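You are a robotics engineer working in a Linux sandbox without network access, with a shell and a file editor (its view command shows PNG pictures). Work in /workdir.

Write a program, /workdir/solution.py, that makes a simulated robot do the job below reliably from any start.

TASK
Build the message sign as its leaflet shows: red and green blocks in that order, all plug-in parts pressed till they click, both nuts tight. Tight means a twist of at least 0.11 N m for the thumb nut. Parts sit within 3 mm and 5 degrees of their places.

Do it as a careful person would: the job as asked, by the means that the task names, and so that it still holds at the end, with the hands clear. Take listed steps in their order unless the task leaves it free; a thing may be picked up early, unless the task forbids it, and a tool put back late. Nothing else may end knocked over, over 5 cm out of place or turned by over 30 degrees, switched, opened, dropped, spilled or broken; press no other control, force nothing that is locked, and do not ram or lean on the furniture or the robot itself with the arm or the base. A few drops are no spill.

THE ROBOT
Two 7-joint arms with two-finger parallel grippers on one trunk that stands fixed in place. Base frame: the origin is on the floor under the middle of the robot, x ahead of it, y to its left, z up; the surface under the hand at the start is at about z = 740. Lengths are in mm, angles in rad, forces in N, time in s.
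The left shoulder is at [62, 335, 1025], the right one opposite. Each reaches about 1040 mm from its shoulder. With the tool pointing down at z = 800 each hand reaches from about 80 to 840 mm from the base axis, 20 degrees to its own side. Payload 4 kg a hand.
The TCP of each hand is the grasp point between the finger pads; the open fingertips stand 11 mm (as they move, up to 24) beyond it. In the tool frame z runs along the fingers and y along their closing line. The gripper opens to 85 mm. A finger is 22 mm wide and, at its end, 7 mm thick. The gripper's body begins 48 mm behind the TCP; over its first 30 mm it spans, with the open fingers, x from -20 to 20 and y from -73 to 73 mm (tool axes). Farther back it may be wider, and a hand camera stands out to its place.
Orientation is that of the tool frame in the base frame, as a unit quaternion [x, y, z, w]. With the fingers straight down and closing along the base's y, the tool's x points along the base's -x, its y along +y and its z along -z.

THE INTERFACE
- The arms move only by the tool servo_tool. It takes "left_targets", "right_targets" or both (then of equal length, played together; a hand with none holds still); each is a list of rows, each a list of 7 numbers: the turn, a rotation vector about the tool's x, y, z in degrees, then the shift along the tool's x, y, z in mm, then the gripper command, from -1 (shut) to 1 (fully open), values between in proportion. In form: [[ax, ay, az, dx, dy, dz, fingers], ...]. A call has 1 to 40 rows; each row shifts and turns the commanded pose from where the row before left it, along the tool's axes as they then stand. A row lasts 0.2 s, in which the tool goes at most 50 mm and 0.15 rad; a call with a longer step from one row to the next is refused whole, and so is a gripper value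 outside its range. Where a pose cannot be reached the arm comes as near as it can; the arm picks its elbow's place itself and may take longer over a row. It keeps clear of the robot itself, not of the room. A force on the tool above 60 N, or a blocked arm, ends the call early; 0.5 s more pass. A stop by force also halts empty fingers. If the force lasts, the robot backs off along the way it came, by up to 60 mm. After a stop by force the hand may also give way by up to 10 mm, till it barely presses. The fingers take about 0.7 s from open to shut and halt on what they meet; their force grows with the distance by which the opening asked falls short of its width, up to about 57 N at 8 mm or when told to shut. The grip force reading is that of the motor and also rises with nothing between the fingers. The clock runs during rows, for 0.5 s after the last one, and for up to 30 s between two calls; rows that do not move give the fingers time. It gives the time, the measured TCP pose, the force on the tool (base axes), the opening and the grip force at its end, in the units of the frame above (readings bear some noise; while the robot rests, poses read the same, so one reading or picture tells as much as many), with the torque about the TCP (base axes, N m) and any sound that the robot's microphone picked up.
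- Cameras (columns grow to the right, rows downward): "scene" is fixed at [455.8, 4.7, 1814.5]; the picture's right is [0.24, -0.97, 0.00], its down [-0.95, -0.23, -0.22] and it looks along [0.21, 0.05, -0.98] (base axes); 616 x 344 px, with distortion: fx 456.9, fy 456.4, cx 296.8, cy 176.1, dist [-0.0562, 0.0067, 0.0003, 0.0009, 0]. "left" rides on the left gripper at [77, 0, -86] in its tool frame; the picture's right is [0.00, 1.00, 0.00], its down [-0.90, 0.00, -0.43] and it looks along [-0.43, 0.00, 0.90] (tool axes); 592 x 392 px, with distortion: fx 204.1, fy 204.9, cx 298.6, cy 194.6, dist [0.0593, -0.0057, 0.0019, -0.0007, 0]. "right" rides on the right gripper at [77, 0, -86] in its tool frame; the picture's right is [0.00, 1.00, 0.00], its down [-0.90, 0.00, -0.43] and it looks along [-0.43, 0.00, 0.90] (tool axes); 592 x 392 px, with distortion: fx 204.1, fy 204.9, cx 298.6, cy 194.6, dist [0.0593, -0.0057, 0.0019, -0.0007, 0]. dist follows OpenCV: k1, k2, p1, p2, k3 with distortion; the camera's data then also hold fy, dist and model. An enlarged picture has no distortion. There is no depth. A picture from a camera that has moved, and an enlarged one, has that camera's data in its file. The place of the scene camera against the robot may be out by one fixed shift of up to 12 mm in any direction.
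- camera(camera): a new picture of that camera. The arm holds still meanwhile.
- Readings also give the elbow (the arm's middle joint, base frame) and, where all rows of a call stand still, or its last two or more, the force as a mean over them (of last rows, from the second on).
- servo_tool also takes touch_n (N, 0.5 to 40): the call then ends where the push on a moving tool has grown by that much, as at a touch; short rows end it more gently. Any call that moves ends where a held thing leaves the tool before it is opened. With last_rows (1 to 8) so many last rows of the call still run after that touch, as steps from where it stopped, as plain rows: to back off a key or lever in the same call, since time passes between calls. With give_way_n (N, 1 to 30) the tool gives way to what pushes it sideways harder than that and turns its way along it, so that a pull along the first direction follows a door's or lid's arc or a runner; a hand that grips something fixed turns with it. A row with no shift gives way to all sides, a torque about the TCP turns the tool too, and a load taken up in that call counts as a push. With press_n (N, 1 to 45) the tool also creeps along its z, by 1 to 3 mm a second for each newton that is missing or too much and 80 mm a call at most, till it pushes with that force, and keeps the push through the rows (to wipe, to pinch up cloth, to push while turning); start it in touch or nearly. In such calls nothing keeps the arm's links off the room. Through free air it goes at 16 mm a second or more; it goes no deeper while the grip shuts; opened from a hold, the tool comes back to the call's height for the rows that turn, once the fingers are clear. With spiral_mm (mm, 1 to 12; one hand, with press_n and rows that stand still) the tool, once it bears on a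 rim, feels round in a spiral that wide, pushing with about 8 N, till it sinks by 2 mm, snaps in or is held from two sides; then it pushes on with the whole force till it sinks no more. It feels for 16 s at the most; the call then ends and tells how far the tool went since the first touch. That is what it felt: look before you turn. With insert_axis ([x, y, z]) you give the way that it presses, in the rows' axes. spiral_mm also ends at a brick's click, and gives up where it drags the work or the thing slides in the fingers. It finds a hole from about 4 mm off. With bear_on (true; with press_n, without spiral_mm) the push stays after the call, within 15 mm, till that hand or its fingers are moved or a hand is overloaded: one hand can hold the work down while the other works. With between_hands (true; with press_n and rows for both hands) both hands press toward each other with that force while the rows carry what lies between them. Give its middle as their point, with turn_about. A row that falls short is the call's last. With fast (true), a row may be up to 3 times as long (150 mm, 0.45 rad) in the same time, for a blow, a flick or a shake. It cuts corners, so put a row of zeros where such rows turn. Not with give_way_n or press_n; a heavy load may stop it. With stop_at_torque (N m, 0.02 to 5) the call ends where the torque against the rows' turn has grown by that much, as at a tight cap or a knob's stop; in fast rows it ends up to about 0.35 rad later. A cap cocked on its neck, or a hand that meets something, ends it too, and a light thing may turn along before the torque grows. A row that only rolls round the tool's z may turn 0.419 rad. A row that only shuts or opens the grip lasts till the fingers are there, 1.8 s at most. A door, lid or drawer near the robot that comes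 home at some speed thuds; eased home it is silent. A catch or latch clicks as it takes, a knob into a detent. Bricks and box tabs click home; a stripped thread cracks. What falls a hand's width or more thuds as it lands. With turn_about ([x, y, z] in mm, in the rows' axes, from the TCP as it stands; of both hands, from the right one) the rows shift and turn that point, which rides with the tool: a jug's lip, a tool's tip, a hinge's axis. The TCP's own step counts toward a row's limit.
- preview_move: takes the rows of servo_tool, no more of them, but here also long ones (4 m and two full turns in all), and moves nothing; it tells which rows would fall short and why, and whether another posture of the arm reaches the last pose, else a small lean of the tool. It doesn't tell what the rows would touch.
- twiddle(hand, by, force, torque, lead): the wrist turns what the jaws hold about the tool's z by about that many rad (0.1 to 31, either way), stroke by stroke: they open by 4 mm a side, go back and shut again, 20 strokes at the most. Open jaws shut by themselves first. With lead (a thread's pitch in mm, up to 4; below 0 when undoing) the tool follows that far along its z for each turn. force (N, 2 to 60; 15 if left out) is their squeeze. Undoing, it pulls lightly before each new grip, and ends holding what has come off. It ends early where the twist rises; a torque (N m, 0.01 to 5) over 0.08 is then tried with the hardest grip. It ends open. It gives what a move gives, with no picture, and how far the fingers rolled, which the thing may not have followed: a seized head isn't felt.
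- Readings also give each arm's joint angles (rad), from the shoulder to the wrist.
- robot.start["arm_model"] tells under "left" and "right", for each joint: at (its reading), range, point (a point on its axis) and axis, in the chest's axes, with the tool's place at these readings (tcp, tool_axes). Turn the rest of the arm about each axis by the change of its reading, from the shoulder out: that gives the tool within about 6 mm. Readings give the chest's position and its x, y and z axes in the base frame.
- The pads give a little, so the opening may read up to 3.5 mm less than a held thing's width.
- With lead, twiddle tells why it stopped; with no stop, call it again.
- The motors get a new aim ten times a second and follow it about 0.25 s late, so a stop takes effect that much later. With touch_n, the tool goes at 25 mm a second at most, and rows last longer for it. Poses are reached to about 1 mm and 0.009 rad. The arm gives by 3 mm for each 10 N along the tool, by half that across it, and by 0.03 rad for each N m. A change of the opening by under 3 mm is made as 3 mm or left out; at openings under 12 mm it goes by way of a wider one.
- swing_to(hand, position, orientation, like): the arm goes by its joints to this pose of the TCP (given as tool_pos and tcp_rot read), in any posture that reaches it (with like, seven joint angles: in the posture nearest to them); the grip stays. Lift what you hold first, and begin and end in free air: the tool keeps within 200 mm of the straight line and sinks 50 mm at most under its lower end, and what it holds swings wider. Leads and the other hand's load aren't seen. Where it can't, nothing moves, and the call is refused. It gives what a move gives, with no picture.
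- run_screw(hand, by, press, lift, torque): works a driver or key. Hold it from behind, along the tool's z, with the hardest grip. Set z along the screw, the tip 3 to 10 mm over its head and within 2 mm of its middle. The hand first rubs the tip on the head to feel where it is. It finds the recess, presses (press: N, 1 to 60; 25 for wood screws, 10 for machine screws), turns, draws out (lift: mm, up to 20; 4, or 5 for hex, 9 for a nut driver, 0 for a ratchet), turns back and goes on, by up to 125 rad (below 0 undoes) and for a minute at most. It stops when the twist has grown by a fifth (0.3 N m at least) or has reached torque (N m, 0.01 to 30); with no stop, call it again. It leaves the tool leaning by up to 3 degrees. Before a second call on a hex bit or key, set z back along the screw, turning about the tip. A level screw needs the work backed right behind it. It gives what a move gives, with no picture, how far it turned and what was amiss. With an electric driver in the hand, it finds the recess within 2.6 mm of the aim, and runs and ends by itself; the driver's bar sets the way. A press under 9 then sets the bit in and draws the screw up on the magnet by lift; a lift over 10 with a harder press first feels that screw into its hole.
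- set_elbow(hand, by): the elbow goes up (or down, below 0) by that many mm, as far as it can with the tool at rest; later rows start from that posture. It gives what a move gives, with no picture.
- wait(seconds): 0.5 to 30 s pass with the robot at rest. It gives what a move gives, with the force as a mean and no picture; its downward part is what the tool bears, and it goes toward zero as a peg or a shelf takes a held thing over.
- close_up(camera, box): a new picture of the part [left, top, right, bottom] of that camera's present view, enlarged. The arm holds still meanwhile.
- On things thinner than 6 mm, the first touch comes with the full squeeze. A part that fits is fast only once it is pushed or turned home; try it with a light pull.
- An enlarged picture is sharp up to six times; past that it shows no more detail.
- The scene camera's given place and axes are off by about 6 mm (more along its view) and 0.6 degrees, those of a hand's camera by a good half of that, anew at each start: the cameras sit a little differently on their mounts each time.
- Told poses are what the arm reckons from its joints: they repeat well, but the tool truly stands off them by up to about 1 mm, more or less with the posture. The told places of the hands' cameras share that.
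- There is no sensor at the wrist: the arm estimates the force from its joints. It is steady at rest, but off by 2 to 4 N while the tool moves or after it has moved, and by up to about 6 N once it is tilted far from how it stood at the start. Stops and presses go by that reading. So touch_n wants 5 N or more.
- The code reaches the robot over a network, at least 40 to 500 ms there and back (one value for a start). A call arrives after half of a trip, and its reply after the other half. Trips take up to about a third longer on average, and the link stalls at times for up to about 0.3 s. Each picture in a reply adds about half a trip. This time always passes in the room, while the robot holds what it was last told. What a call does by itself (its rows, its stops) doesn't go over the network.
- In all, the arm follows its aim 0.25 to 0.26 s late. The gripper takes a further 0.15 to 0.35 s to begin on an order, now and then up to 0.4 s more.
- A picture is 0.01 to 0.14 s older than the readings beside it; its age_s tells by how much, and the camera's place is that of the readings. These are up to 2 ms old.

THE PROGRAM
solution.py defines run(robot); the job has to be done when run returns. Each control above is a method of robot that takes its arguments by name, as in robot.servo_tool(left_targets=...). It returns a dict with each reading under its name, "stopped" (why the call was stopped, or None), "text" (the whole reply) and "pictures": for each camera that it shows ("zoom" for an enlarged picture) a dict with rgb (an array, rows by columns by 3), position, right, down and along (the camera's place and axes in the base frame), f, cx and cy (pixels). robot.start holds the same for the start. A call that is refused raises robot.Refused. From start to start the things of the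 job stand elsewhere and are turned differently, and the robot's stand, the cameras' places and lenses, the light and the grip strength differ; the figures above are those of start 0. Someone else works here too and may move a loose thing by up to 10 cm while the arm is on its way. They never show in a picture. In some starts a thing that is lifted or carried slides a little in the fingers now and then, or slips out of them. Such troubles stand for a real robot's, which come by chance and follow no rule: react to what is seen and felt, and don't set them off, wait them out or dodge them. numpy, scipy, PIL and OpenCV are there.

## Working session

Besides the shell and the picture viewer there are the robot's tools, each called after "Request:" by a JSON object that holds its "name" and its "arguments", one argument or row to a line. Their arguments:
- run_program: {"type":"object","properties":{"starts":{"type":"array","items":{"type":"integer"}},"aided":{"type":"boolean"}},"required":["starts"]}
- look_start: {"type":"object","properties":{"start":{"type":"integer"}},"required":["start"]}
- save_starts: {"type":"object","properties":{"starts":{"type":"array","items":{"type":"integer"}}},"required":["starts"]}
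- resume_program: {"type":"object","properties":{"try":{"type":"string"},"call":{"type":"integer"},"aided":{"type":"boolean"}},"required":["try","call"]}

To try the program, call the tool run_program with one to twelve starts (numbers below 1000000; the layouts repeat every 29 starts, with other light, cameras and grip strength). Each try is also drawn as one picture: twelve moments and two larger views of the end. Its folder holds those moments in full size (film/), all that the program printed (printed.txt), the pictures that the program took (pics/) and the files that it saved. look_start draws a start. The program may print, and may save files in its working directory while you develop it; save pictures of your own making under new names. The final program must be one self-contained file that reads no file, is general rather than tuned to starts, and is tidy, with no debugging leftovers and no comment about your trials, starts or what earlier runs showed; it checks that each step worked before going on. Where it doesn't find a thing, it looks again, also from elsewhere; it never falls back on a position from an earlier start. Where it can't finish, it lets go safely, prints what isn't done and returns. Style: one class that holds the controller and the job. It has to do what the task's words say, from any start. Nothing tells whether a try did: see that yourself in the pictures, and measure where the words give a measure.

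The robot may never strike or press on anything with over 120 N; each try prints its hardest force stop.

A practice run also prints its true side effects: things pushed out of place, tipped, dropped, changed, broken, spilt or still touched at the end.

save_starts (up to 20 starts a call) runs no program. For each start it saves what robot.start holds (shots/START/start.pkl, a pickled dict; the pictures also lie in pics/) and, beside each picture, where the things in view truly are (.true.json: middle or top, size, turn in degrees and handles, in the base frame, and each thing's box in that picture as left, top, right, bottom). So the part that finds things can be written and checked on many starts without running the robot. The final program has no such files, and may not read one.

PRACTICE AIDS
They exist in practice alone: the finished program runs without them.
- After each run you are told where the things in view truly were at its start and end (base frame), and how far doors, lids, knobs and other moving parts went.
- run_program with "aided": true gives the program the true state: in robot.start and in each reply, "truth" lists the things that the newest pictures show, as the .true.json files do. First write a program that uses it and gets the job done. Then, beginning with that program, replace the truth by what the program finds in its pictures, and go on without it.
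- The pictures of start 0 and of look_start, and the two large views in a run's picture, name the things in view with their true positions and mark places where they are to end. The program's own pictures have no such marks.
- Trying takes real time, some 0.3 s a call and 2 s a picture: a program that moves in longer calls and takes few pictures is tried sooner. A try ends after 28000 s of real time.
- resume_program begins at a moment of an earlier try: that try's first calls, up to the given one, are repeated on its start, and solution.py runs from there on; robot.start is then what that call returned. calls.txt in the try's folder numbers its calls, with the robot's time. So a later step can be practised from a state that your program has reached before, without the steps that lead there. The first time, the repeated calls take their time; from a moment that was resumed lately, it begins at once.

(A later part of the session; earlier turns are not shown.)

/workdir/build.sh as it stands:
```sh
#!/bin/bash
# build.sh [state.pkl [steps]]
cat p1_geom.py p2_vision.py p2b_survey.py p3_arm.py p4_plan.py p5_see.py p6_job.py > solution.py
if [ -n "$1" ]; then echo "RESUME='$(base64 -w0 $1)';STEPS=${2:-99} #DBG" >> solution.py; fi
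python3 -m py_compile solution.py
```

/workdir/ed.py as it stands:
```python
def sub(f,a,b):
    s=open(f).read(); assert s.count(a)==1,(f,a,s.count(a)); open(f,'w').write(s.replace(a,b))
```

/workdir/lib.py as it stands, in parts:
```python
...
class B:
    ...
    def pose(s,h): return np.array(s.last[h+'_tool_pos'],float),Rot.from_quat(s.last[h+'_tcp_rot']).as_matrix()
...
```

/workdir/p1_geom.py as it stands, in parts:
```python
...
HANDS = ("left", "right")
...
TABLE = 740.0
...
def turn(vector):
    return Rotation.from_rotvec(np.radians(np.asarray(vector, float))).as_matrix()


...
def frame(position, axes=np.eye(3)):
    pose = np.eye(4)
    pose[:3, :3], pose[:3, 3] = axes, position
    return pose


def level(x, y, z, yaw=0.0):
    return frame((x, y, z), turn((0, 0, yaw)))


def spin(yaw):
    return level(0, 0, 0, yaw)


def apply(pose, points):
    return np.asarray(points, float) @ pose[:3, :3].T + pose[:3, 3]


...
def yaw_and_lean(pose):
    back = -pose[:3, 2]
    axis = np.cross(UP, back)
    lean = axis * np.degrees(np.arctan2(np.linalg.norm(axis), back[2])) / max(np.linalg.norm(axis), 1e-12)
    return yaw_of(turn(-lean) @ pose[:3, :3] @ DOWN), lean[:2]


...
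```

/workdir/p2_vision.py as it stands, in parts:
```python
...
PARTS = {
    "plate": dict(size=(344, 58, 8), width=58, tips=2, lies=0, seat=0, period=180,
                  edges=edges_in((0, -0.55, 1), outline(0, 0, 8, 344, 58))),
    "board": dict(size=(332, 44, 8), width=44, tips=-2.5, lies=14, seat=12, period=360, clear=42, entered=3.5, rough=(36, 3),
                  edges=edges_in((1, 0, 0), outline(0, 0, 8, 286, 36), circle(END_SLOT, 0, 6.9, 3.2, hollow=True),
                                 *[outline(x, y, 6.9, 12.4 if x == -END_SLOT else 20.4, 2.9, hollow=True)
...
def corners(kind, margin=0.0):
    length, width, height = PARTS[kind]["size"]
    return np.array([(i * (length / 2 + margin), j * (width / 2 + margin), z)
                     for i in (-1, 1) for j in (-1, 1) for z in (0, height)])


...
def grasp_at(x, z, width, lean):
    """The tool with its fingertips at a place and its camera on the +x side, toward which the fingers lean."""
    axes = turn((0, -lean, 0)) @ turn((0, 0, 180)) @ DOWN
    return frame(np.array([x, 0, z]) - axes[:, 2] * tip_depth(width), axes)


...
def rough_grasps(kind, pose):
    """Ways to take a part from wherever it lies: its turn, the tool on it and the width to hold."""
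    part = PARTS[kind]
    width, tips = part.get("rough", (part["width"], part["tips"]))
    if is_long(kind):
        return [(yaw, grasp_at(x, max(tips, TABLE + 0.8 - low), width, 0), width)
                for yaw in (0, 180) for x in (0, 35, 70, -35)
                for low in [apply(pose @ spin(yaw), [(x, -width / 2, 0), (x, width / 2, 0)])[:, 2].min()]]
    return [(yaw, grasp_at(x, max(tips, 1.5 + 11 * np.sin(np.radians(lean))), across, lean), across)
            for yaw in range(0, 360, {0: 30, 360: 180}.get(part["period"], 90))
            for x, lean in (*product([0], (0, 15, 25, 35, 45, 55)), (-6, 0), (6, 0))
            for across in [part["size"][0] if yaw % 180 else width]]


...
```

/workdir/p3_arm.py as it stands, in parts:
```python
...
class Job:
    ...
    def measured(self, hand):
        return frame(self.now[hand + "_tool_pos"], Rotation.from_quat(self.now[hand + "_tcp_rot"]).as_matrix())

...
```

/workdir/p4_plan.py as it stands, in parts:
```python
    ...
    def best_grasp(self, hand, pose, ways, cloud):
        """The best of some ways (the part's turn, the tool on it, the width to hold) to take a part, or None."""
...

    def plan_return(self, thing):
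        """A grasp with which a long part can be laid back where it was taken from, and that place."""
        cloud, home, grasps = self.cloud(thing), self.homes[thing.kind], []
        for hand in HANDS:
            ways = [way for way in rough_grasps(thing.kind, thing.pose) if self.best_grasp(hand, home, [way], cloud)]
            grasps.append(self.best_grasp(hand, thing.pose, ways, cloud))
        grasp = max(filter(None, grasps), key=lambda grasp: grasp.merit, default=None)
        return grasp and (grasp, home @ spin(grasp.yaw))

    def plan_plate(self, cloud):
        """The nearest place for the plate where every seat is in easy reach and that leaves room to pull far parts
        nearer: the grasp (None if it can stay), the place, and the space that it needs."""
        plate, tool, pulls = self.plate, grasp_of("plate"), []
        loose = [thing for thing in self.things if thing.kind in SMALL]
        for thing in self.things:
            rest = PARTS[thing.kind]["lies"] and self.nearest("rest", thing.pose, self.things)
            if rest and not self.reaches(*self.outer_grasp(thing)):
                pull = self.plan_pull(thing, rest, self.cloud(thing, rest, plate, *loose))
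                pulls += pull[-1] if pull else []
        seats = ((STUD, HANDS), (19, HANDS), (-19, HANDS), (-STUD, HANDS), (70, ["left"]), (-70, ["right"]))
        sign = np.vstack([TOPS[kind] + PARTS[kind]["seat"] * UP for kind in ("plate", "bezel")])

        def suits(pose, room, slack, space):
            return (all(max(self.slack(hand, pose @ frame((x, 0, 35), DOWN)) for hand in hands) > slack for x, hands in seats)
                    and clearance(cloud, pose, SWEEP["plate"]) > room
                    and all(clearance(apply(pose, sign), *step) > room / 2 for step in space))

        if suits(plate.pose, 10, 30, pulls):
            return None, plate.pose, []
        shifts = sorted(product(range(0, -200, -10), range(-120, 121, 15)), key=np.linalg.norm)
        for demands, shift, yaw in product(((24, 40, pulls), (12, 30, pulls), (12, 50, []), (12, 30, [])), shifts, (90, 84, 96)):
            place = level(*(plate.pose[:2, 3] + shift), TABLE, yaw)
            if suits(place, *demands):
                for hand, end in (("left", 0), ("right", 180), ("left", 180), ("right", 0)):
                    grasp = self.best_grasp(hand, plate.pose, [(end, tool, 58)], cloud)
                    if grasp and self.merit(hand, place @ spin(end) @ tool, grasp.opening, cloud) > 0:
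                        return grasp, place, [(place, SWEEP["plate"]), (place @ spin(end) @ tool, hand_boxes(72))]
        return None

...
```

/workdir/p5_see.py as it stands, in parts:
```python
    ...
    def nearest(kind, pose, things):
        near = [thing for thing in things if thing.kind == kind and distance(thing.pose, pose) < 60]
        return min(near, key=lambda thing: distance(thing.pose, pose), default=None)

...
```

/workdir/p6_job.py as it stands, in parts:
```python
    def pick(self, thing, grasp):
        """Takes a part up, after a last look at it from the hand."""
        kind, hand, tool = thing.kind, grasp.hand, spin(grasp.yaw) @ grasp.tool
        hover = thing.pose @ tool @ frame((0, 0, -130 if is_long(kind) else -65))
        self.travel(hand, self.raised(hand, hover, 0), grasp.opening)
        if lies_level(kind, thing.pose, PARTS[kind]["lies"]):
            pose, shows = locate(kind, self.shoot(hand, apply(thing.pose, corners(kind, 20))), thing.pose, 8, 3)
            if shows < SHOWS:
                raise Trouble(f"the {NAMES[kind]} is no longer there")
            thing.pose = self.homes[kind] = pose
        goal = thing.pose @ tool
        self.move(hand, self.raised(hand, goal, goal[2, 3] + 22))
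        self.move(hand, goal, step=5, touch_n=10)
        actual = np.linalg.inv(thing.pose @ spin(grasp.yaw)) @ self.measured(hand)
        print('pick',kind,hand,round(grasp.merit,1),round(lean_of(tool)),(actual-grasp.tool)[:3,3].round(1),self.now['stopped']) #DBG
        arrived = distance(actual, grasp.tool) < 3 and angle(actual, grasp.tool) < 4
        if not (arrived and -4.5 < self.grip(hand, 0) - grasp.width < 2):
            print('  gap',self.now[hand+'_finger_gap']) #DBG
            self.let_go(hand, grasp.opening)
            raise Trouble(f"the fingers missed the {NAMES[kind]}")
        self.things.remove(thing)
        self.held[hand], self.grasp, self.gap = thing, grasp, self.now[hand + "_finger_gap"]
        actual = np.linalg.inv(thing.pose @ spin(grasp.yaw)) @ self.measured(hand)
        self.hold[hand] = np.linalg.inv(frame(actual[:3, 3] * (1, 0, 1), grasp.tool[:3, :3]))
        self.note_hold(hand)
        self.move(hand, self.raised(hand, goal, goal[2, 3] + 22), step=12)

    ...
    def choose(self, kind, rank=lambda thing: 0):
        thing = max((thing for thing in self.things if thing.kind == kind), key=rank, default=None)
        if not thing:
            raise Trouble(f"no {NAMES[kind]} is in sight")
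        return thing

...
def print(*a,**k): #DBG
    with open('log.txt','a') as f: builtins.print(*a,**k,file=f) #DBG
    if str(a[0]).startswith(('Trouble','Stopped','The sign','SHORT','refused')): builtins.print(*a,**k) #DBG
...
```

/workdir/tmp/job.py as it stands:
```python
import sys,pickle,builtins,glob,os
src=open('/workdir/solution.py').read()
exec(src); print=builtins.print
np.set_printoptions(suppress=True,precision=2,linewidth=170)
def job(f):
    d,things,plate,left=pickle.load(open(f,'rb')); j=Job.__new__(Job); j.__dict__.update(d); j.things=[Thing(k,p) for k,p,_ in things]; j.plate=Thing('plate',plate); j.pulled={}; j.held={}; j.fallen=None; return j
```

View /workdir/tmp/m.png

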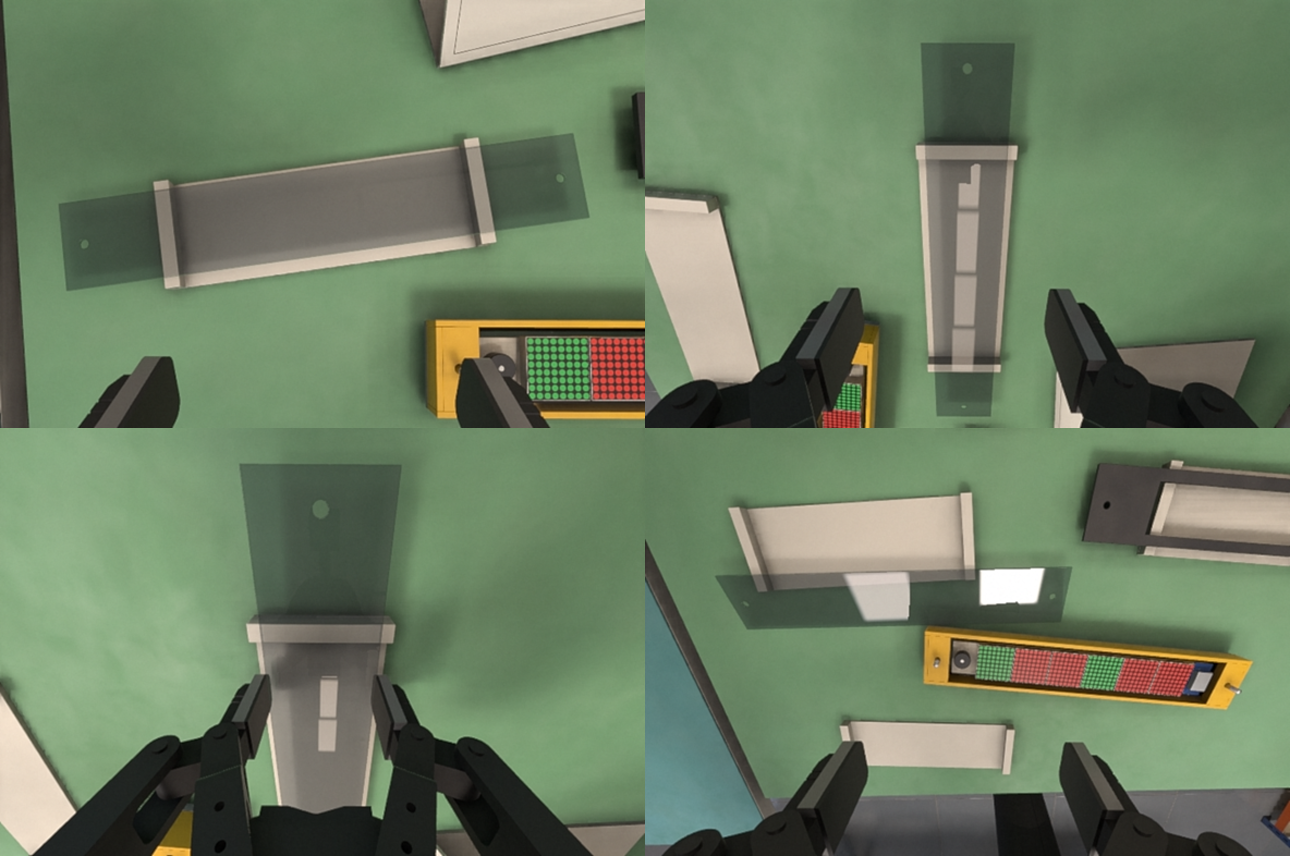

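```bash
cd /workdir && cat > tmp/e5.py <<'EOF'
from ed import sub
sub('p2_vision.py','''        return [(yaw, grasp_at(x, max(tips, TABLE + 0.8 - low), width, 0), width)
                for yaw in (0, 180) for x in (0, 35, 70, -35)
                for low in [apply(pose @ spin(yaw), [(x, -width / 2, 0), (x, width / 2, 0)])[:, 2].min()]]
''','''        return [(yaw, grasp_at(x, max(tips, table), width, 0), width) for yaw in (0, 180) for x in (0, 35, 70, -35, -70)
                for table in [TABLE - 1 - apply(pose @ spin(yaw), (x, 0, 0))[2] + (width / 2 + 12) * abs(pose[2, 1])]
                if table < part["size"][2] - 2]
''')
s=open('p4_plan.py').read()
a=s.index('    def plan_return'); b=s.index('    def plan_plate')
s=s[:a]+'''    def plan_return(self, thing):
        """A grasp with which a long part can be laid back where it was taken from, and that place. Where the hand
        cannot lean sideways as far as the part does, the part is taken and set down aslant between the jaws."""
        kind, cloud = thing.kind, self.cloud(thing)
        for share in (0, 0.5, 0.75, 1):
            slant = turn((share * np.degrees(np.arcsin(thing.pose[2, 1])), 0, 0))
            _, across, heights = slant @ corners(kind).T
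            aslant = frame((0, -across.mean(), -heights.min()), slant)
            back, home = np.linalg.inv(aslant), self.homes[kind] @ aslant
            ways = [(yaw, spin(-yaw) @ back @ spin(yaw) @ tool, width + np.ptp(across) - PARTS[kind]["size"][1])
                    for yaw, tool, width in rough_grasps(kind, thing.pose @ back)]
            grasps = [self.best_grasp(hand, thing.pose, [way], cloud)
                      for hand, way in product(HANDS, ways) if self.best_grasp(hand, home, [way], cloud)]
            if any(grasps):
                grasp = max(filter(None, grasps), key=lambda grasp: grasp.merit)
                return grasp, home @ spin(grasp.yaw)
        return None

'''+s[b:]
open('p4_plan.py','w').write(s)
sub('p6_job.py','''        actual = np.linalg.inv(thing.pose @ spin(grasp.yaw)) @ self.measured(hand)
        self.hold[hand] = np.linalg.inv(frame(actual[:3, 3] * (1, 0, 1), grasp.tool[:3, :3]))
''','''        miss = np.linalg.inv(goal) @ self.measured(hand)
        self.hold[hand] = np.linalg.inv(grasp.tool @ frame(miss[:3, 3] * (1, 0, 1)))
''')
EOF
./px tmp/e5.py; ./build.sh runs/057_start130/state_340.pkl 1; cat > tmp/t5.py <<'EOF'
exec(open('tmp/job.py').read())
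j=job('runs/057_start130/state_340.pkl')
w=j.choose('window'); r=j.nearest('rest',w.pose,j.things); r.pose=level(773,247,740,91); j.homes={'window':level(773,247,754,91)}
w.pose=level(723,215.7,749,89.3)@frame((0,0,0),turn((-16,0.7,0)))
print(w.pose[2,:2]*57.3)
g,p=j.plan_return(w); print(g.hand,g.merit,g.yaw,g.width,g.opening); t=w.pose@spin(g.yaw)@g.tool; print(t[:3,3],yaw_and_lean(t),(p@g.tool)[:3,3],yaw_and_lean(p@g.tool))
EOF
./px tmp/t5.py
```

```text
[ -0.69 -15.79]
left 8.947406865652294 180 57.85308557921488 71.85308557921488
[720.66 215.92 764.2 ] (89.25121076473759, array([-0.8 , -7.99])) [773.   247.   773.42] (90.99999999999999, array([-0.,  0.]))
```

```bash
cd /workdir && ls && wc -l p*.py && cat build.sh && cat p1_geom.py
```

```text
__pycache__
build.sh
core.py
dev.py
ed.py
ex1.py
ex10.py
ex2.py
ex3.py
ex4.py
ex5.py
ex6.py
ex7.py
ex8.py
ex9.py
lib.py
lib2.py
mont.py
off.py
p1_geom.py
p2_vision.py
p2b_survey.py
p3_arm.py
p4_plan.py
p5_see.py
p6_job.py
pic.py
pics
px
rep.sh
runs
shots
solution.py
st.py
start0
tmp
truth.py
vv.py
  117 p1_geom.py
  330 p2_vision.py
  173 p2b_survey.py
  217 p3_arm.py
  145 p4_plan.py
  293 p5_see.py
  394 p6_job.py
   10 pic.py
 1679 total
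#!/bin/bash
# build.sh [state.pkl [steps]]
cat p1_geom.py p2_vision.py p2b_survey.py p3_arm.py p4_plan.py p5_see.py p6_job.py > solution.py
if [ -n "$1" ]; then echo "RESUME='$(base64 -w0 $1)';STEPS=${2:-99} #DBG" >> solution.py; fi
python3 -m py_compile solution.py
from collections import namedtuple
from itertools import product

import cv2
import numpy as np
from scipy.ndimage import gaussian_filter1d
from scipy.optimize import least_squares
from scipy.spatial import cKDTree
from scipy.spatial.transform import Rotation

HANDS = ("left", "right")
DOWN = np.diag([-1.0, 1.0, -1.0])
UP = np.array([0.0, 0.0, 1.0])
TABLE = 740.0
CRUISE = 840.0
CALIBRATION = ((-90, 180, 15, 0), (-90, 300, 25, 0), (0, 300, 5, 0), (0, 180, 32, 0), (0, 200, 20, 22),
               (90, 200, 20, 22), (90, 180, 15, 0), (90, 300, 25, 0))


def turn(vector):
    return Rotation.from_rotvec(np.radians(np.asarray(vector, float))).as_matrix()


def turn_of(matrix):
    return np.degrees(Rotation.from_matrix(matrix).as_rotvec())


def frame(position, axes=np.eye(3)):
    pose = np.eye(4)
    pose[:3, :3], pose[:3, 3] = axes, position
    return pose


def level(x, y, z, yaw=0.0):
    return frame((x, y, z), turn((0, 0, yaw)))


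def spin(yaw):
    return level(0, 0, 0, yaw)


def apply(pose, points):
    return np.asarray(points, float) @ pose[:3, :3].T + pose[:3, 3]


def shifted(pose, by):
    return frame(pose[:3, 3] + by, pose[:3, :3])


def distance(first, second):
    return float(np.linalg.norm(first[:3, 3] - second[:3, 3]))


def angle(first, second):
    return float(np.linalg.norm(turn_of(first[:3, :3].T @ second[:3, :3])))


def leaning(heading, by):
    """The lean that makes the fingers point toward a heading, by so many degrees."""
    return by * np.array([np.sin(np.radians(heading)), -np.cos(np.radians(heading))])


def yaw_of(pose):
    return float(np.degrees(np.arctan2(pose[1, 0], pose[0, 0])))


def wrap(angle, period=360.0):
    return (angle + period / 2) % period - period / 2


def tool_pose(position, yaw, lean=(0.0, 0.0)):
    return frame(position, turn((lean[0], lean[1], 0)) @ turn((0, 0, yaw)) @ DOWN)


def yaw_and_lean(pose):
    back = -pose[:3, 2]
    axis = np.cross(UP, back)
    lean = axis * np.degrees(np.arctan2(np.linalg.norm(axis), back[2])) / max(np.linalg.norm(axis), 1e-12)
    return yaw_of(turn(-lean) @ pose[:3, :3] @ DOWN), lean[:2]


def lean_of(pose):
    return float(np.linalg.norm(yaw_and_lean(pose)[1]))


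def tip_depth(opening):
    return -32.85 + np.sqrt(57.15 ** 2 - (opening / 2 - 6.5) ** 2)


def project(view, points):
    seen = (np.asarray(points, float) - view["pose"][:3, 3]) @ view["pose"][:3, :3]
    depth = np.maximum(seen[..., 2], 1e-3)
    x, y = seen[..., 0] / depth, seen[..., 1] / depth
    if view.get("dist") is not None:
        k1, k2, p1, p2, k3 = view["dist"]
        r2 = np.minimum(x * x + y * y, 6.0)
        gain = 1 + r2 * (k1 + r2 * (k2 + r2 * k3))
        x, y = (x * gain + 2 * p1 * x * y + p2 * (r2 + 2 * x * x),
                y * gain + p1 * (r2 + 2 * y * y) + 2 * p2 * x * y)
    return np.stack([view["cx"] + view["f"] * x, view["cy"] + view.get("fy", view["f"]) * y], -1)


def told_pose(picture):
    u, _, v = np.linalg.svd(np.stack([picture["right"], picture["down"], picture["along"]], 1))
    return frame(picture["position"], u @ v)


def hand_boxes(opening):
    """Boxes that cover the gripper in its tool frame, each as a middle and half sizes; the camera's is last."""
    tip = tip_depth(opening)
    fingers = [box for side in (-1, 1) for box in (((0, side * (opening / 2 + 4), tip - 19), (11, 4, 19)),
                                                   ((0, side * (opening / 2 + 15), tip - 48), (14, 16, 18)))]
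    return fingers + [((0, 0, -63), (20, 73, 15)), ((0, 0, -190), (45, 45, 112)), ((75, 0, -105), (25, 40, 22))]


def notes(text): return [l[:150] for l in text.split('\n') if not l.startswith(('left','right','chest','clock'))] #DBG
```

```bash
cd /workdir && cat p6_job.py
```

```text
    def pick(self, thing, grasp):
        """Takes a part up, after a last look at it from the hand."""
        kind, hand, tool = thing.kind, grasp.hand, spin(grasp.yaw) @ grasp.tool
        hover = thing.pose @ tool @ frame((0, 0, -130 if is_long(kind) else -65))
        self.travel(hand, self.raised(hand, hover, 0), grasp.opening)
        if lies_level(kind, thing.pose, PARTS[kind]["lies"]):
            pose, shows = locate(kind, self.shoot(hand, apply(thing.pose, corners(kind, 20))), thing.pose, 8, 3)
            if shows < SHOWS:
                raise Trouble(f"the {NAMES[kind]} is no longer there")
            thing.pose = self.homes[kind] = pose
        goal = thing.pose @ tool
        self.move(hand, self.raised(hand, goal, goal[2, 3] + 22))
        self.move(hand, goal, step=5, touch_n=10)
        actual = np.linalg.inv(thing.pose @ spin(grasp.yaw)) @ self.measured(hand)
        print('pick',kind,hand,round(grasp.merit,1),round(lean_of(tool)),(actual-grasp.tool)[:3,3].round(1),self.now['stopped']) #DBG
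        arrived = distance(actual, grasp.tool) < 3 and angle(actual, grasp.tool) < 4
        if not (arrived and -4.5 < self.grip(hand, 0) - grasp.width < 2):
            print('  gap',self.now[hand+'_finger_gap']) #DBG
            self.let_go(hand, grasp.opening)
            raise Trouble(f"the fingers missed the {NAMES[kind]}")
        self.things.remove(thing)
        self.held[hand], self.grasp, self.gap = thing, grasp, self.now[hand + "_finger_gap"]
        miss = np.linalg.inv(goal) @ self.measured(hand)
        self.hold[hand] = np.linalg.inv(grasp.tool @ frame(miss[:3, 3] * (1, 0, 1)))
        self.note_hold(hand)
        self.move(hand, self.raised(hand, goal, goal[2, 3] + 22), step=12)

    def carry(self, hand, pose):
        """Takes the held part to a pose, and makes sure that it is still held."""
        self.travel(hand, pose @ np.linalg.inv(self.hold[hand]))
        if abs(self.now[hand + "_finger_gap"] - self.gap) > 3:
            self.lose(hand)

    def let_go(self, hand, opening):
        self.grip(hand, opening)
        self.held.pop(hand, None)
        self.rise(hand, self.aim[hand][2, 3] + 30)

    def put_down(self, place, new=True):
        """Sets the held part down, with its gripped sides as in the place given. At a new place it has to come to
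        lie on the table itself."""
        hand = self.grasp.hand
        self.carry(hand, shifted(place, 25 * UP))
        self.note_slide(hand)
        thing, goal = self.held[hand], place @ np.linalg.inv(self.hold[hand])
        for push in (5, 8):
            self.move(hand, shifted(goal, -6 * UP), step=3, touch_n=push)
            landed = (self.measured(hand) - goal)[2, 3] < 3.5 and angle(self.measured(hand), goal) < 2
            print('  put',thing.kind,(self.measured(hand) - goal)[2, 3].round(1),round(angle(self.measured(hand), goal),1)) #DBG
            if landed:
                break
        if new and not landed:
            raise Trouble(f"something lies where the {NAMES[thing.kind]} is to go")
        self.move(hand, shifted(self.aim[hand], UP))
        thing.pose = place @ spin(-self.grasp.yaw)
        self.things.append(thing)
        self.let_go(hand, self.gap + 10)

    def shift(self, thing, suits):
        """Sets a small part down at a place that suits, and a long one where it was taken from."""
        if lies_level(thing.kind, thing.pose, PARTS[thing.kind]["lies"]):
            self.inspect(thing)
        plan = self.plan_return(thing) if is_long(thing.kind) else self.plan_shift(thing, suits)
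        if not plan:
            raise Trouble(f"the {NAMES[thing.kind]} cannot be taken where it lies")
        grasp, place = plan
        self.pick(thing, grasp)
        if thing.kind == "holder":
            self.borrowed = self.borrowed or (grasp, thing.pose)
        self.put_down(place)

    def retrieve(self):
        """Finds the part that has fallen and, unless it lies as it should, lays it so. A buzzer on its side is first
        moved to where the hand can lean as far as it takes to stand it up."""
        self.things = [thing for thing in self.things if thing is not self.fallen]
        thing = self.find_fallen(self.fallen.kind.replace("toppled", "buzzer"), self.fallen.pose)
        if not thing:
            return
        self.things.append(thing)
        self.fallen, ways = thing, rough_grasps("buzzer", thing.pose)
        if thing.kind == "toppled":
            self.shift(thing, lambda pose, cloud: any(self.best_grasp(hand, pose @ TOPPLED, ways, cloud) for hand in HANDS))
            self.inspect(thing)
            thing.kind, thing.pose = "buzzer", thing.pose @ TOPPLED
        if not lies_level(thing.kind, thing.pose, PARTS[thing.kind]["lies"]):
            self.shift(thing, lambda pose, cloud: True)

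    def with_room(self, planner, *without):
        """The planner's plan, for which small parts are moved out of its way if there is none without that."""
        small = [thing for thing in self.things if thing.kind in SMALL and (thing.kind != "holder" or self.built)]
        plan = planner(self.cloud(*without))
        if not plan:
            plan = planner(self.cloud(*without, *small))
            if not plan:
                raise Trouble("there is no room to work")

            def room(kind, pose):
                return min([clearance(apply(pose, TOPS[kind]), *step) for step in plan[-1]], default=30)

            for thing in small:
                if room(thing.kind, thing.pose) < 8:
                    self.shift(thing, lambda pose, _: room(thing.kind, pose) > 25)
        return plan

    def drag(self, rest, hand, tool, path):
        """Slides a rest over the table through some poses by the end of a rail."""
        self.travel(hand, rest.pose @ tool @ frame((0, 0, -110)), 24)
        view = self.shoot(hand, apply(rest.pose, corners("rest", 25)))
        view["boxes"] += [body(thing.kind, thing.pose) for thing in self.things if PARTS[thing.kind]["lies"]]
        pose, shows = locate("rest", view, rest.pose, 14, 6)
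        if shows < 0.3:
            raise Trouble("the rest is no longer there")
        rest.pose = pose
        self.move(hand, pose @ tool @ frame((0, 0, -25)))
        arrived = self.move(hand, pose @ tool, step=4, touch_n=8)
        print('drag',hand,arrived,(self.measured(hand)-pose@tool)[:3,3].round(1)) #DBG
        gripped = distance(self.measured(hand), pose @ tool) < 3 and 5 < self.grip(hand, 0) < 13
        if gripped:
            self.move(hand, *(corner @ tool for corner in path), step=4, touch_n=15)
            print('   ',self.now['stopped'],self.now[hand+'_finger_gap'],self.now[hand+'_ft_force']) #DBG
            moved = self.measured(hand) @ np.linalg.inv(tool)
            rest.pose = level(*moved[:2, 3], TABLE, yaw_of(moved))
        self.grip(hand, 24)
        self.move(hand, self.aim[hand] @ frame((0, 0, -30)))
        if not gripped:
            raise Trouble("the fingers missed the rest")

    def pull_nearer(self, thing):
        rest, self.pulled_for = self.nearest("rest", thing.pose, self.things), thing.kind
        if not rest:
            raise Trouble(f"the {NAMES[thing.kind]} is out of reach")
        hand, tool, path, _ = self.with_room(lambda cloud: self.plan_pull(thing, rest, cloud), thing, rest)
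        self.pulled.setdefault(rest, (hand, tool, path[1::-1]))
        on_rest = np.linalg.inv(rest.pose) @ thing.pose
        self.drag(rest, hand, tool, path[1:])
        thing.pose = rest.pose @ on_rest

    def tidy(self):
        """Brings back a rest that was pulled nearer, and the holder if it was in the way of that."""
        for rest, (hand, tool, path) in list(self.pulled.items()):
            if distance(rest.pose, path[-1]) > 25 or self.borrowed:
                self.drag(rest, hand, tool, path)
            del self.pulled[rest]
        if self.borrowed:
            (grasp, home), holder = self.borrowed, self.choose("holder")
            self.inspect(holder)
            holder.pose = level(*holder.pose[:3, 3], yaw_of(home) + wrap(yaw_of(holder.pose) - yaw_of(home), 90))
            self.pick(holder, grasp)
            self.put_down(home @ spin(grasp.yaw))
            self.borrowed = None

    def choose(self, kind, rank=lambda thing: 0):
        thing = max((thing for thing in self.things if thing.kind == kind), key=rank, default=None)
        if not thing:
            raise Trouble(f"no {NAMES[kind]} is in sight")
        return thing

    def fetch(self, kind, x):
        """Takes up a part for a seat, having brought it nearer if need be. Returns the hand and the part's turn."""

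        def plan(thing):
            return self.plan_direct(kind, thing.pose, x, self.cloud(thing))

        def rank(thing):
            return (plan(thing) or [0])[0] - abs(thing.pose[1, 3] - self.seat(kind, x)[1, 3]) / 100

        for _ in range(4):
            thing = self.choose(kind, rank)
            if is_long(kind) or plan(thing):
                self.inspect(thing)
            if plan(thing):
                _, grasp, turned = plan(thing)
                self.pick(thing, grasp)
                return grasp.hand, turned
            if is_long(kind):
                self.pull_nearer(thing)
            else:
                self.shift(thing, lambda pose, cloud: self.plan_direct(kind, pose, x, cloud))
        raise Trouble(f"the {NAMES[kind]} cannot be brought within reach")

    def lower(self, hand, x, turned, aside):
        """Lines the held part up over its seat and lowers it. Tells whether it has entered."""
        kind = self.held[hand].kind
        clear = PARTS[kind]["clear"]
        hover = (-20, 0, 42) if kind != "nut" else (-30, 0, 25)
        if is_long(kind):
            hover = (0, 78 * np.sign(np.sin(np.radians(yaw_of(self.sign) + turned))), clear + 8)
        self.carry(hand, self.seat(kind, x, turned) @ frame(hover))
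        if not self.sight(hand, x):
            self.find_sign(hand)
            return False
        home = self.seat(kind, x) @ level(*aside, 0, turned) @ np.linalg.inv(self.hold[hand])
        home = shifted(home @ self.hold[hand] @ level(*TEST.pop(0)) @ np.linalg.inv(self.hold[hand]),0) if TEST and is_long(kind) else home #DBG
        self.move(hand, shifted(home, (clear + 14) * UP))
        self.settle(hand, shifted(home, clear * UP))
        return self.slide_on(hand, home) if is_long(kind) else self.feel_in(hand, home)

    def slide_on(self, hand, home):
        """Lowers a long part over both studs. Where it sticks, it is swayed about its lower end and along its
        length, and pushed on."""
        kind = self.held[hand].kind
        entered = PARTS[kind]["entered"]
        for push, sway in ((9, 0.7), (16, 1.2), (16, 0.7), (16, 0)):
            self.move(hand, shifted(home, (entered - 2.5) * UP), step=3, touch_n=push, in_touch=True)
            holes = apply(self.measured(hand) @ self.hold[hand], [(-STUD, 0, 0), (STUD, 0, 0)])
            heights = holes[:, 2] - self.seat(kind, 0)[2, 3]
            print('lower',kind,hand,(self.measured(hand)-home)[:3,3].round(2),bool(self.now['stopped']),False,'ends',heights.round(1),np.round(self.now[hand+'_torque'],2),self.now[hand+'_ft_force']) #DBG
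            if (self.measured(hand) - home)[2, 3] < entered and heights.max() < entered + 3.5:
                return True
            if sway:
                pivot = level(*holes[heights.argmin()], yaw_of(self.sign))
                lever = np.linalg.inv(pivot) @ shifted(self.aim[hand], -2.5 * UP)
                path = np.array(((0, 0), (0, 1), (3, 0), (0, -1), (-3, 0), (0, 1), (0, 0))) * sway
                self.move(hand, *(pivot @ level(along, 0, 0, yaw) @ lever for along, yaw in path), step=0.6, in_touch=True)
        return False

    def feel_in(self, hand, home):
        """Lowers a small part into its opening; if it stops on the rim, it feels for the opening in a spiral."""
        entered = PARTS[self.held[hand].kind]["entered"]
        self.move(hand, shifted(home, -UP), step=3, touch_n=6)
        for spirals in range(3):
            if spirals:
                self.move(hand, rest=3, press_n=8, spiral_mm=2.5)
            print('lower',self.held[hand].kind,hand,(self.measured(hand)-home)[:3,3].round(2),bool(self.now['stopped']),'snap' in self.heard, self.now['stopped'] if spirals else '') #DBG
            if (self.measured(hand) - home)[2, 3] < entered + 0.6 * spirals or "snap" in self.heard:
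                return True
        return False

    def lay_plate(self):
        self.inspect(self.choose("plate"))
        grasp, place, _ = self.with_room(self.plan_plate, self.plate)
        if grasp:
            self.pick(self.plate, grasp)
            self.put_down(place @ spin(grasp.yaw))
            self.inspect(self.plate)
        self.things.remove(self.plate)
        self.sign = self.plate.pose

    def press(self, hand, forces):
        """Presses the held part with each force in turn (None: a little further) till it clicks, then eases off.
        The arm bends askew under load, so the aim yields to the sideways force. Tells whether it clicked."""
        clicked, start = "snap" in self.heard, self.aim[hand]
        for force in forces:
            if clicked or not force and self.now["stopped"]:
                break
            straight = shifted(self.aim[hand], np.multiply(self.now[hand + "_ft_force"], (GIVE, GIVE, 0)))
            if force:
                self.move(hand, straight, rest=5, press_n=force)
            else:
                self.move(hand, shifted(straight, -2.5 * UP), rest=3, in_touch=True)
            clicked = "snap" in self.heard
            print('  press',force,clicked,self.now[hand+'_ft_force'][2],self.now[hand+'_ft_force'][:2],(self.measured(hand)-start)[:3,3].round(1)) #DBG
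        self.move(hand, shifted(start, (self.aim[hand] - start)[2, 3] * UP), rest=5, press_n=2)
        return clicked or "snap" in self.heard

    def press_home(self, hand):
        """Presses a plug-in part till it clicks. Its pins may stand on the lips of their slots, which already hold
        it fast enough to lift the board, so between the tries it stays down and feels round."""
        for forces in PRESSES:
            if self.press(hand, forces):
                return True
            start=self.measured(hand) #DBG
            self.move(hand, rest=3, press_n=8, spiral_mm=3)
            print('  spiral',(self.measured(hand)-start)[:3,3].round(1),self.now['stopped']) #DBG
        return "snap" in self.heard

    def tighten(self, hand):
        """Starts the held nut on its thread under a light push, then turns it down till the twist has risen to a
        safe margin above tight. Tells whether it has."""
        nut, tool = self.aim[hand] @ self.hold[hand], np.linalg.inv(self.hold[hand])
        self.move(hand, *(nut @ spin(-yaw) @ tool for yaw in range(30, 151, 30)), press_n=5)
        print('  thread',(self.measured(hand) @ self.hold[hand])[2,3].round(2)-780,self.now[hand+'_ft_force'],notes(self.heard)) #DBG
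        for _ in range(5):
            self.now = self.robot.twiddle(hand=hand, by=31, lead=PITCH, torque=TWIST)
            self.aim[hand] = self.measured(hand)
            self.touched.update(HANDS)
            print('  tw',self.measured(hand)[:3,3],self.now[hand+'_ft_force'],notes(self.now['text'])[1:]) #DBG
            if "nothing" in self.now["text"] or "torque asked for" in self.now["text"]:
                break
        return "torque asked for" in self.now["text"]

    def install(self, kind, x):
        """Fits a part: a long one over the studs, a nut on its stud, and any other into the board."""
        hand, turned = self.fetch(kind, x)
        away = np.array((-0.3 * (kind in BLOCKS), 0))
        for aside in away + RETRIES:
            if self.lower(hand, x, turned, aside) and (kind not in PLUG_IN or self.press_home(hand)):
                break
            self.move(hand, shifted(self.aim[hand], 15 * UP), step=4)
        else:
            raise Trouble(f"the {NAMES[kind]} does not go in")
        loose = kind == "nut" and not self.tighten(hand)
        self.let_go(hand, PARTS[kind]["width"] + 10)
        if loose:
            raise Trouble("the thumb nut does not get tight")
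        if kind not in PLUG_IN:
            self.check(hand, kind, x, turned)

    def empty_hands(self):
        """Puts a part that is still held back where it was taken from."""
        for hand, thing in list(self.held.items()):
            self.gap = self.grip(hand, 0)
            if self.gap < 3:
                self.let_go(hand, 85)
            else:
                self.put_down(thing.pose @ spin(self.grasp.yaw), new=False)

    def prepare(self):
        """Surveys the table, reads the leaflet, lists the steps of the build and calibrates both cameras."""
        for hand in ("right", "left"):
            self.park(hand)
        views = self.scan()
        order = self.read_leaflet(self.take_stock(views, [*NAMES]))
        print("Blocks from left to right:", ", ".join(order))
        self.steps = [("plate", 0), ("board", 0), *zip(order, SLOTS), ("buzzer", END_SLOT), ("card", -END_SLOT),
                      ("surround", 0), ("window", 0), ("bezel", 0), ("nut", STUD), ("nut", -STUD)]
        self.take_stock(views, self.wanted())
        for hand in ("right", "left"):
            blocks = sorted((thing for thing in self.things if thing.kind in BLOCKS),
                            key=lambda block: self.calibration_cost(hand, block))
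            if not any(self.calibrate(hand, block) for block in blocks[:4]):
                raise Trouble(f"the {hand} camera could not be calibrated")
        self.take_stock(views, self.wanted())

    def wanted(self):
        return [kind for kind, _ in self.steps[len(self.built):]]

    def next_step(self):
        kind, x = self.steps[len(self.built)]
        self.snapshot(self.steps[len(self.built):]) #DBG
        if kind == "plate":
            self.lay_plate()
        else:
            if self.pulled_for != kind:
                self.tidy()
            self.install(kind, x)
        self.built.append((kind, x))

    def look_again(self):
        self.empty_hands()
        if self.fallen:
            self.persist(self.retrieve, self.empty_hands, 3)
            self.empty_hands()
        self.take_stock(self.scan(), self.wanted())
        self.fallen = None

    def persist(self, action, remedy=None, attempts=6):
        """Tries an action a few times, with a remedy after each trouble. Tells whether it worked."""
        for attempt in range(attempts):
            try:
                if attempt and remedy:
                    remedy()
                action()
                return True
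            except (Trouble, self.robot.Refused) as trouble:
                print(f"Trouble: {trouble}.")
        return False

    def run(self):
        working = self.persist(self.prepare)
        while working and self.wanted():
            working = self.persist(self.next_step, self.look_again)
        self.persist(self.empty_hands)
        for hand in HANDS:
            self.park(hand)
        undone = ", ".join(NAMES[kind] for kind in self.wanted()) or "the whole sign"
        print("The sign is built." if working else f"Stopped. Not fitted: {undone}.")

    def snapshot(self, left): #DBG
        import pickle; print('== step',left[0][0],round(left[0][1]),'t',round(self.now['clock']),'call',self.robot.count) #DBG
        pickle.dump(({k:v for k,v in self.__dict__.items() if k not in('fallen','prepare','borrowed','grasp','robot','now','things','plate','pulled','held')},[(t.kind,t.pose,self.pulled.get(t)) for t in self.things],self.plate.pose,left),open(f'state_{self.robot.count}.pkl','wb')) #DBG


import builtins #DBG
def print(*a,**k): #DBG
    with open('log.txt','a') as f: builtins.print(*a,**k,file=f) #DBG
    if str(a[0]).startswith(('Trouble','Stopped','The sign','SHORT','refused')): builtins.print(*a,**k) #DBG
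class Counted: #DBG
    def __init__(s,r): s.r=r; s.count=0 #DBG
    def __getattr__(s,k): #DBG
        v=getattr(s.r,k) #DBG
        if k in('start','Refused'): return v #DBG
        def f(**a): s.count+=1; r=v(**a); s.truth=r.get('truth') or getattr(s.r,'truth',None); return r #DBG
        return f #DBG
def run(robot):
    np.set_printoptions(suppress=True,precision=2,linewidth=170); robot=Counted(robot) #DBG
    if RESUME: return resume(robot) #DBG
    Job(robot).run()
RESUME=None;TEST=[] #DBG
def resume(robot): #DBG
    import pickle,base64; d,things,plate,left=pickle.loads(base64.b64decode(RESUME)); j=Job.__new__(Job); j.__dict__.update(d); j.robot=robot; j.now=robot.start; j.held={}; j.pulled={}; j.homes={}; j.fallen=None; j.borrowed=None; j.pulled_for=None #DBG
    j.things=[Thing(k,p) for k,p,_ in things]; j.pulled={t:q[2] for t,q in zip(j.things,things) if q[2]}; j.plate=next((t for t in j.things if t.kind=='plate'),Thing('plate',plate)) #DBG
    j.mounts=d.get('mounts') or {h:[[m[:3,3],turn_of(m[:3,:3])]]*99 for h,m in j.mount.items()}; j.steps=j.built+left[:STEPS]; j.prepare=lambda: None; j.run() #DBG
```

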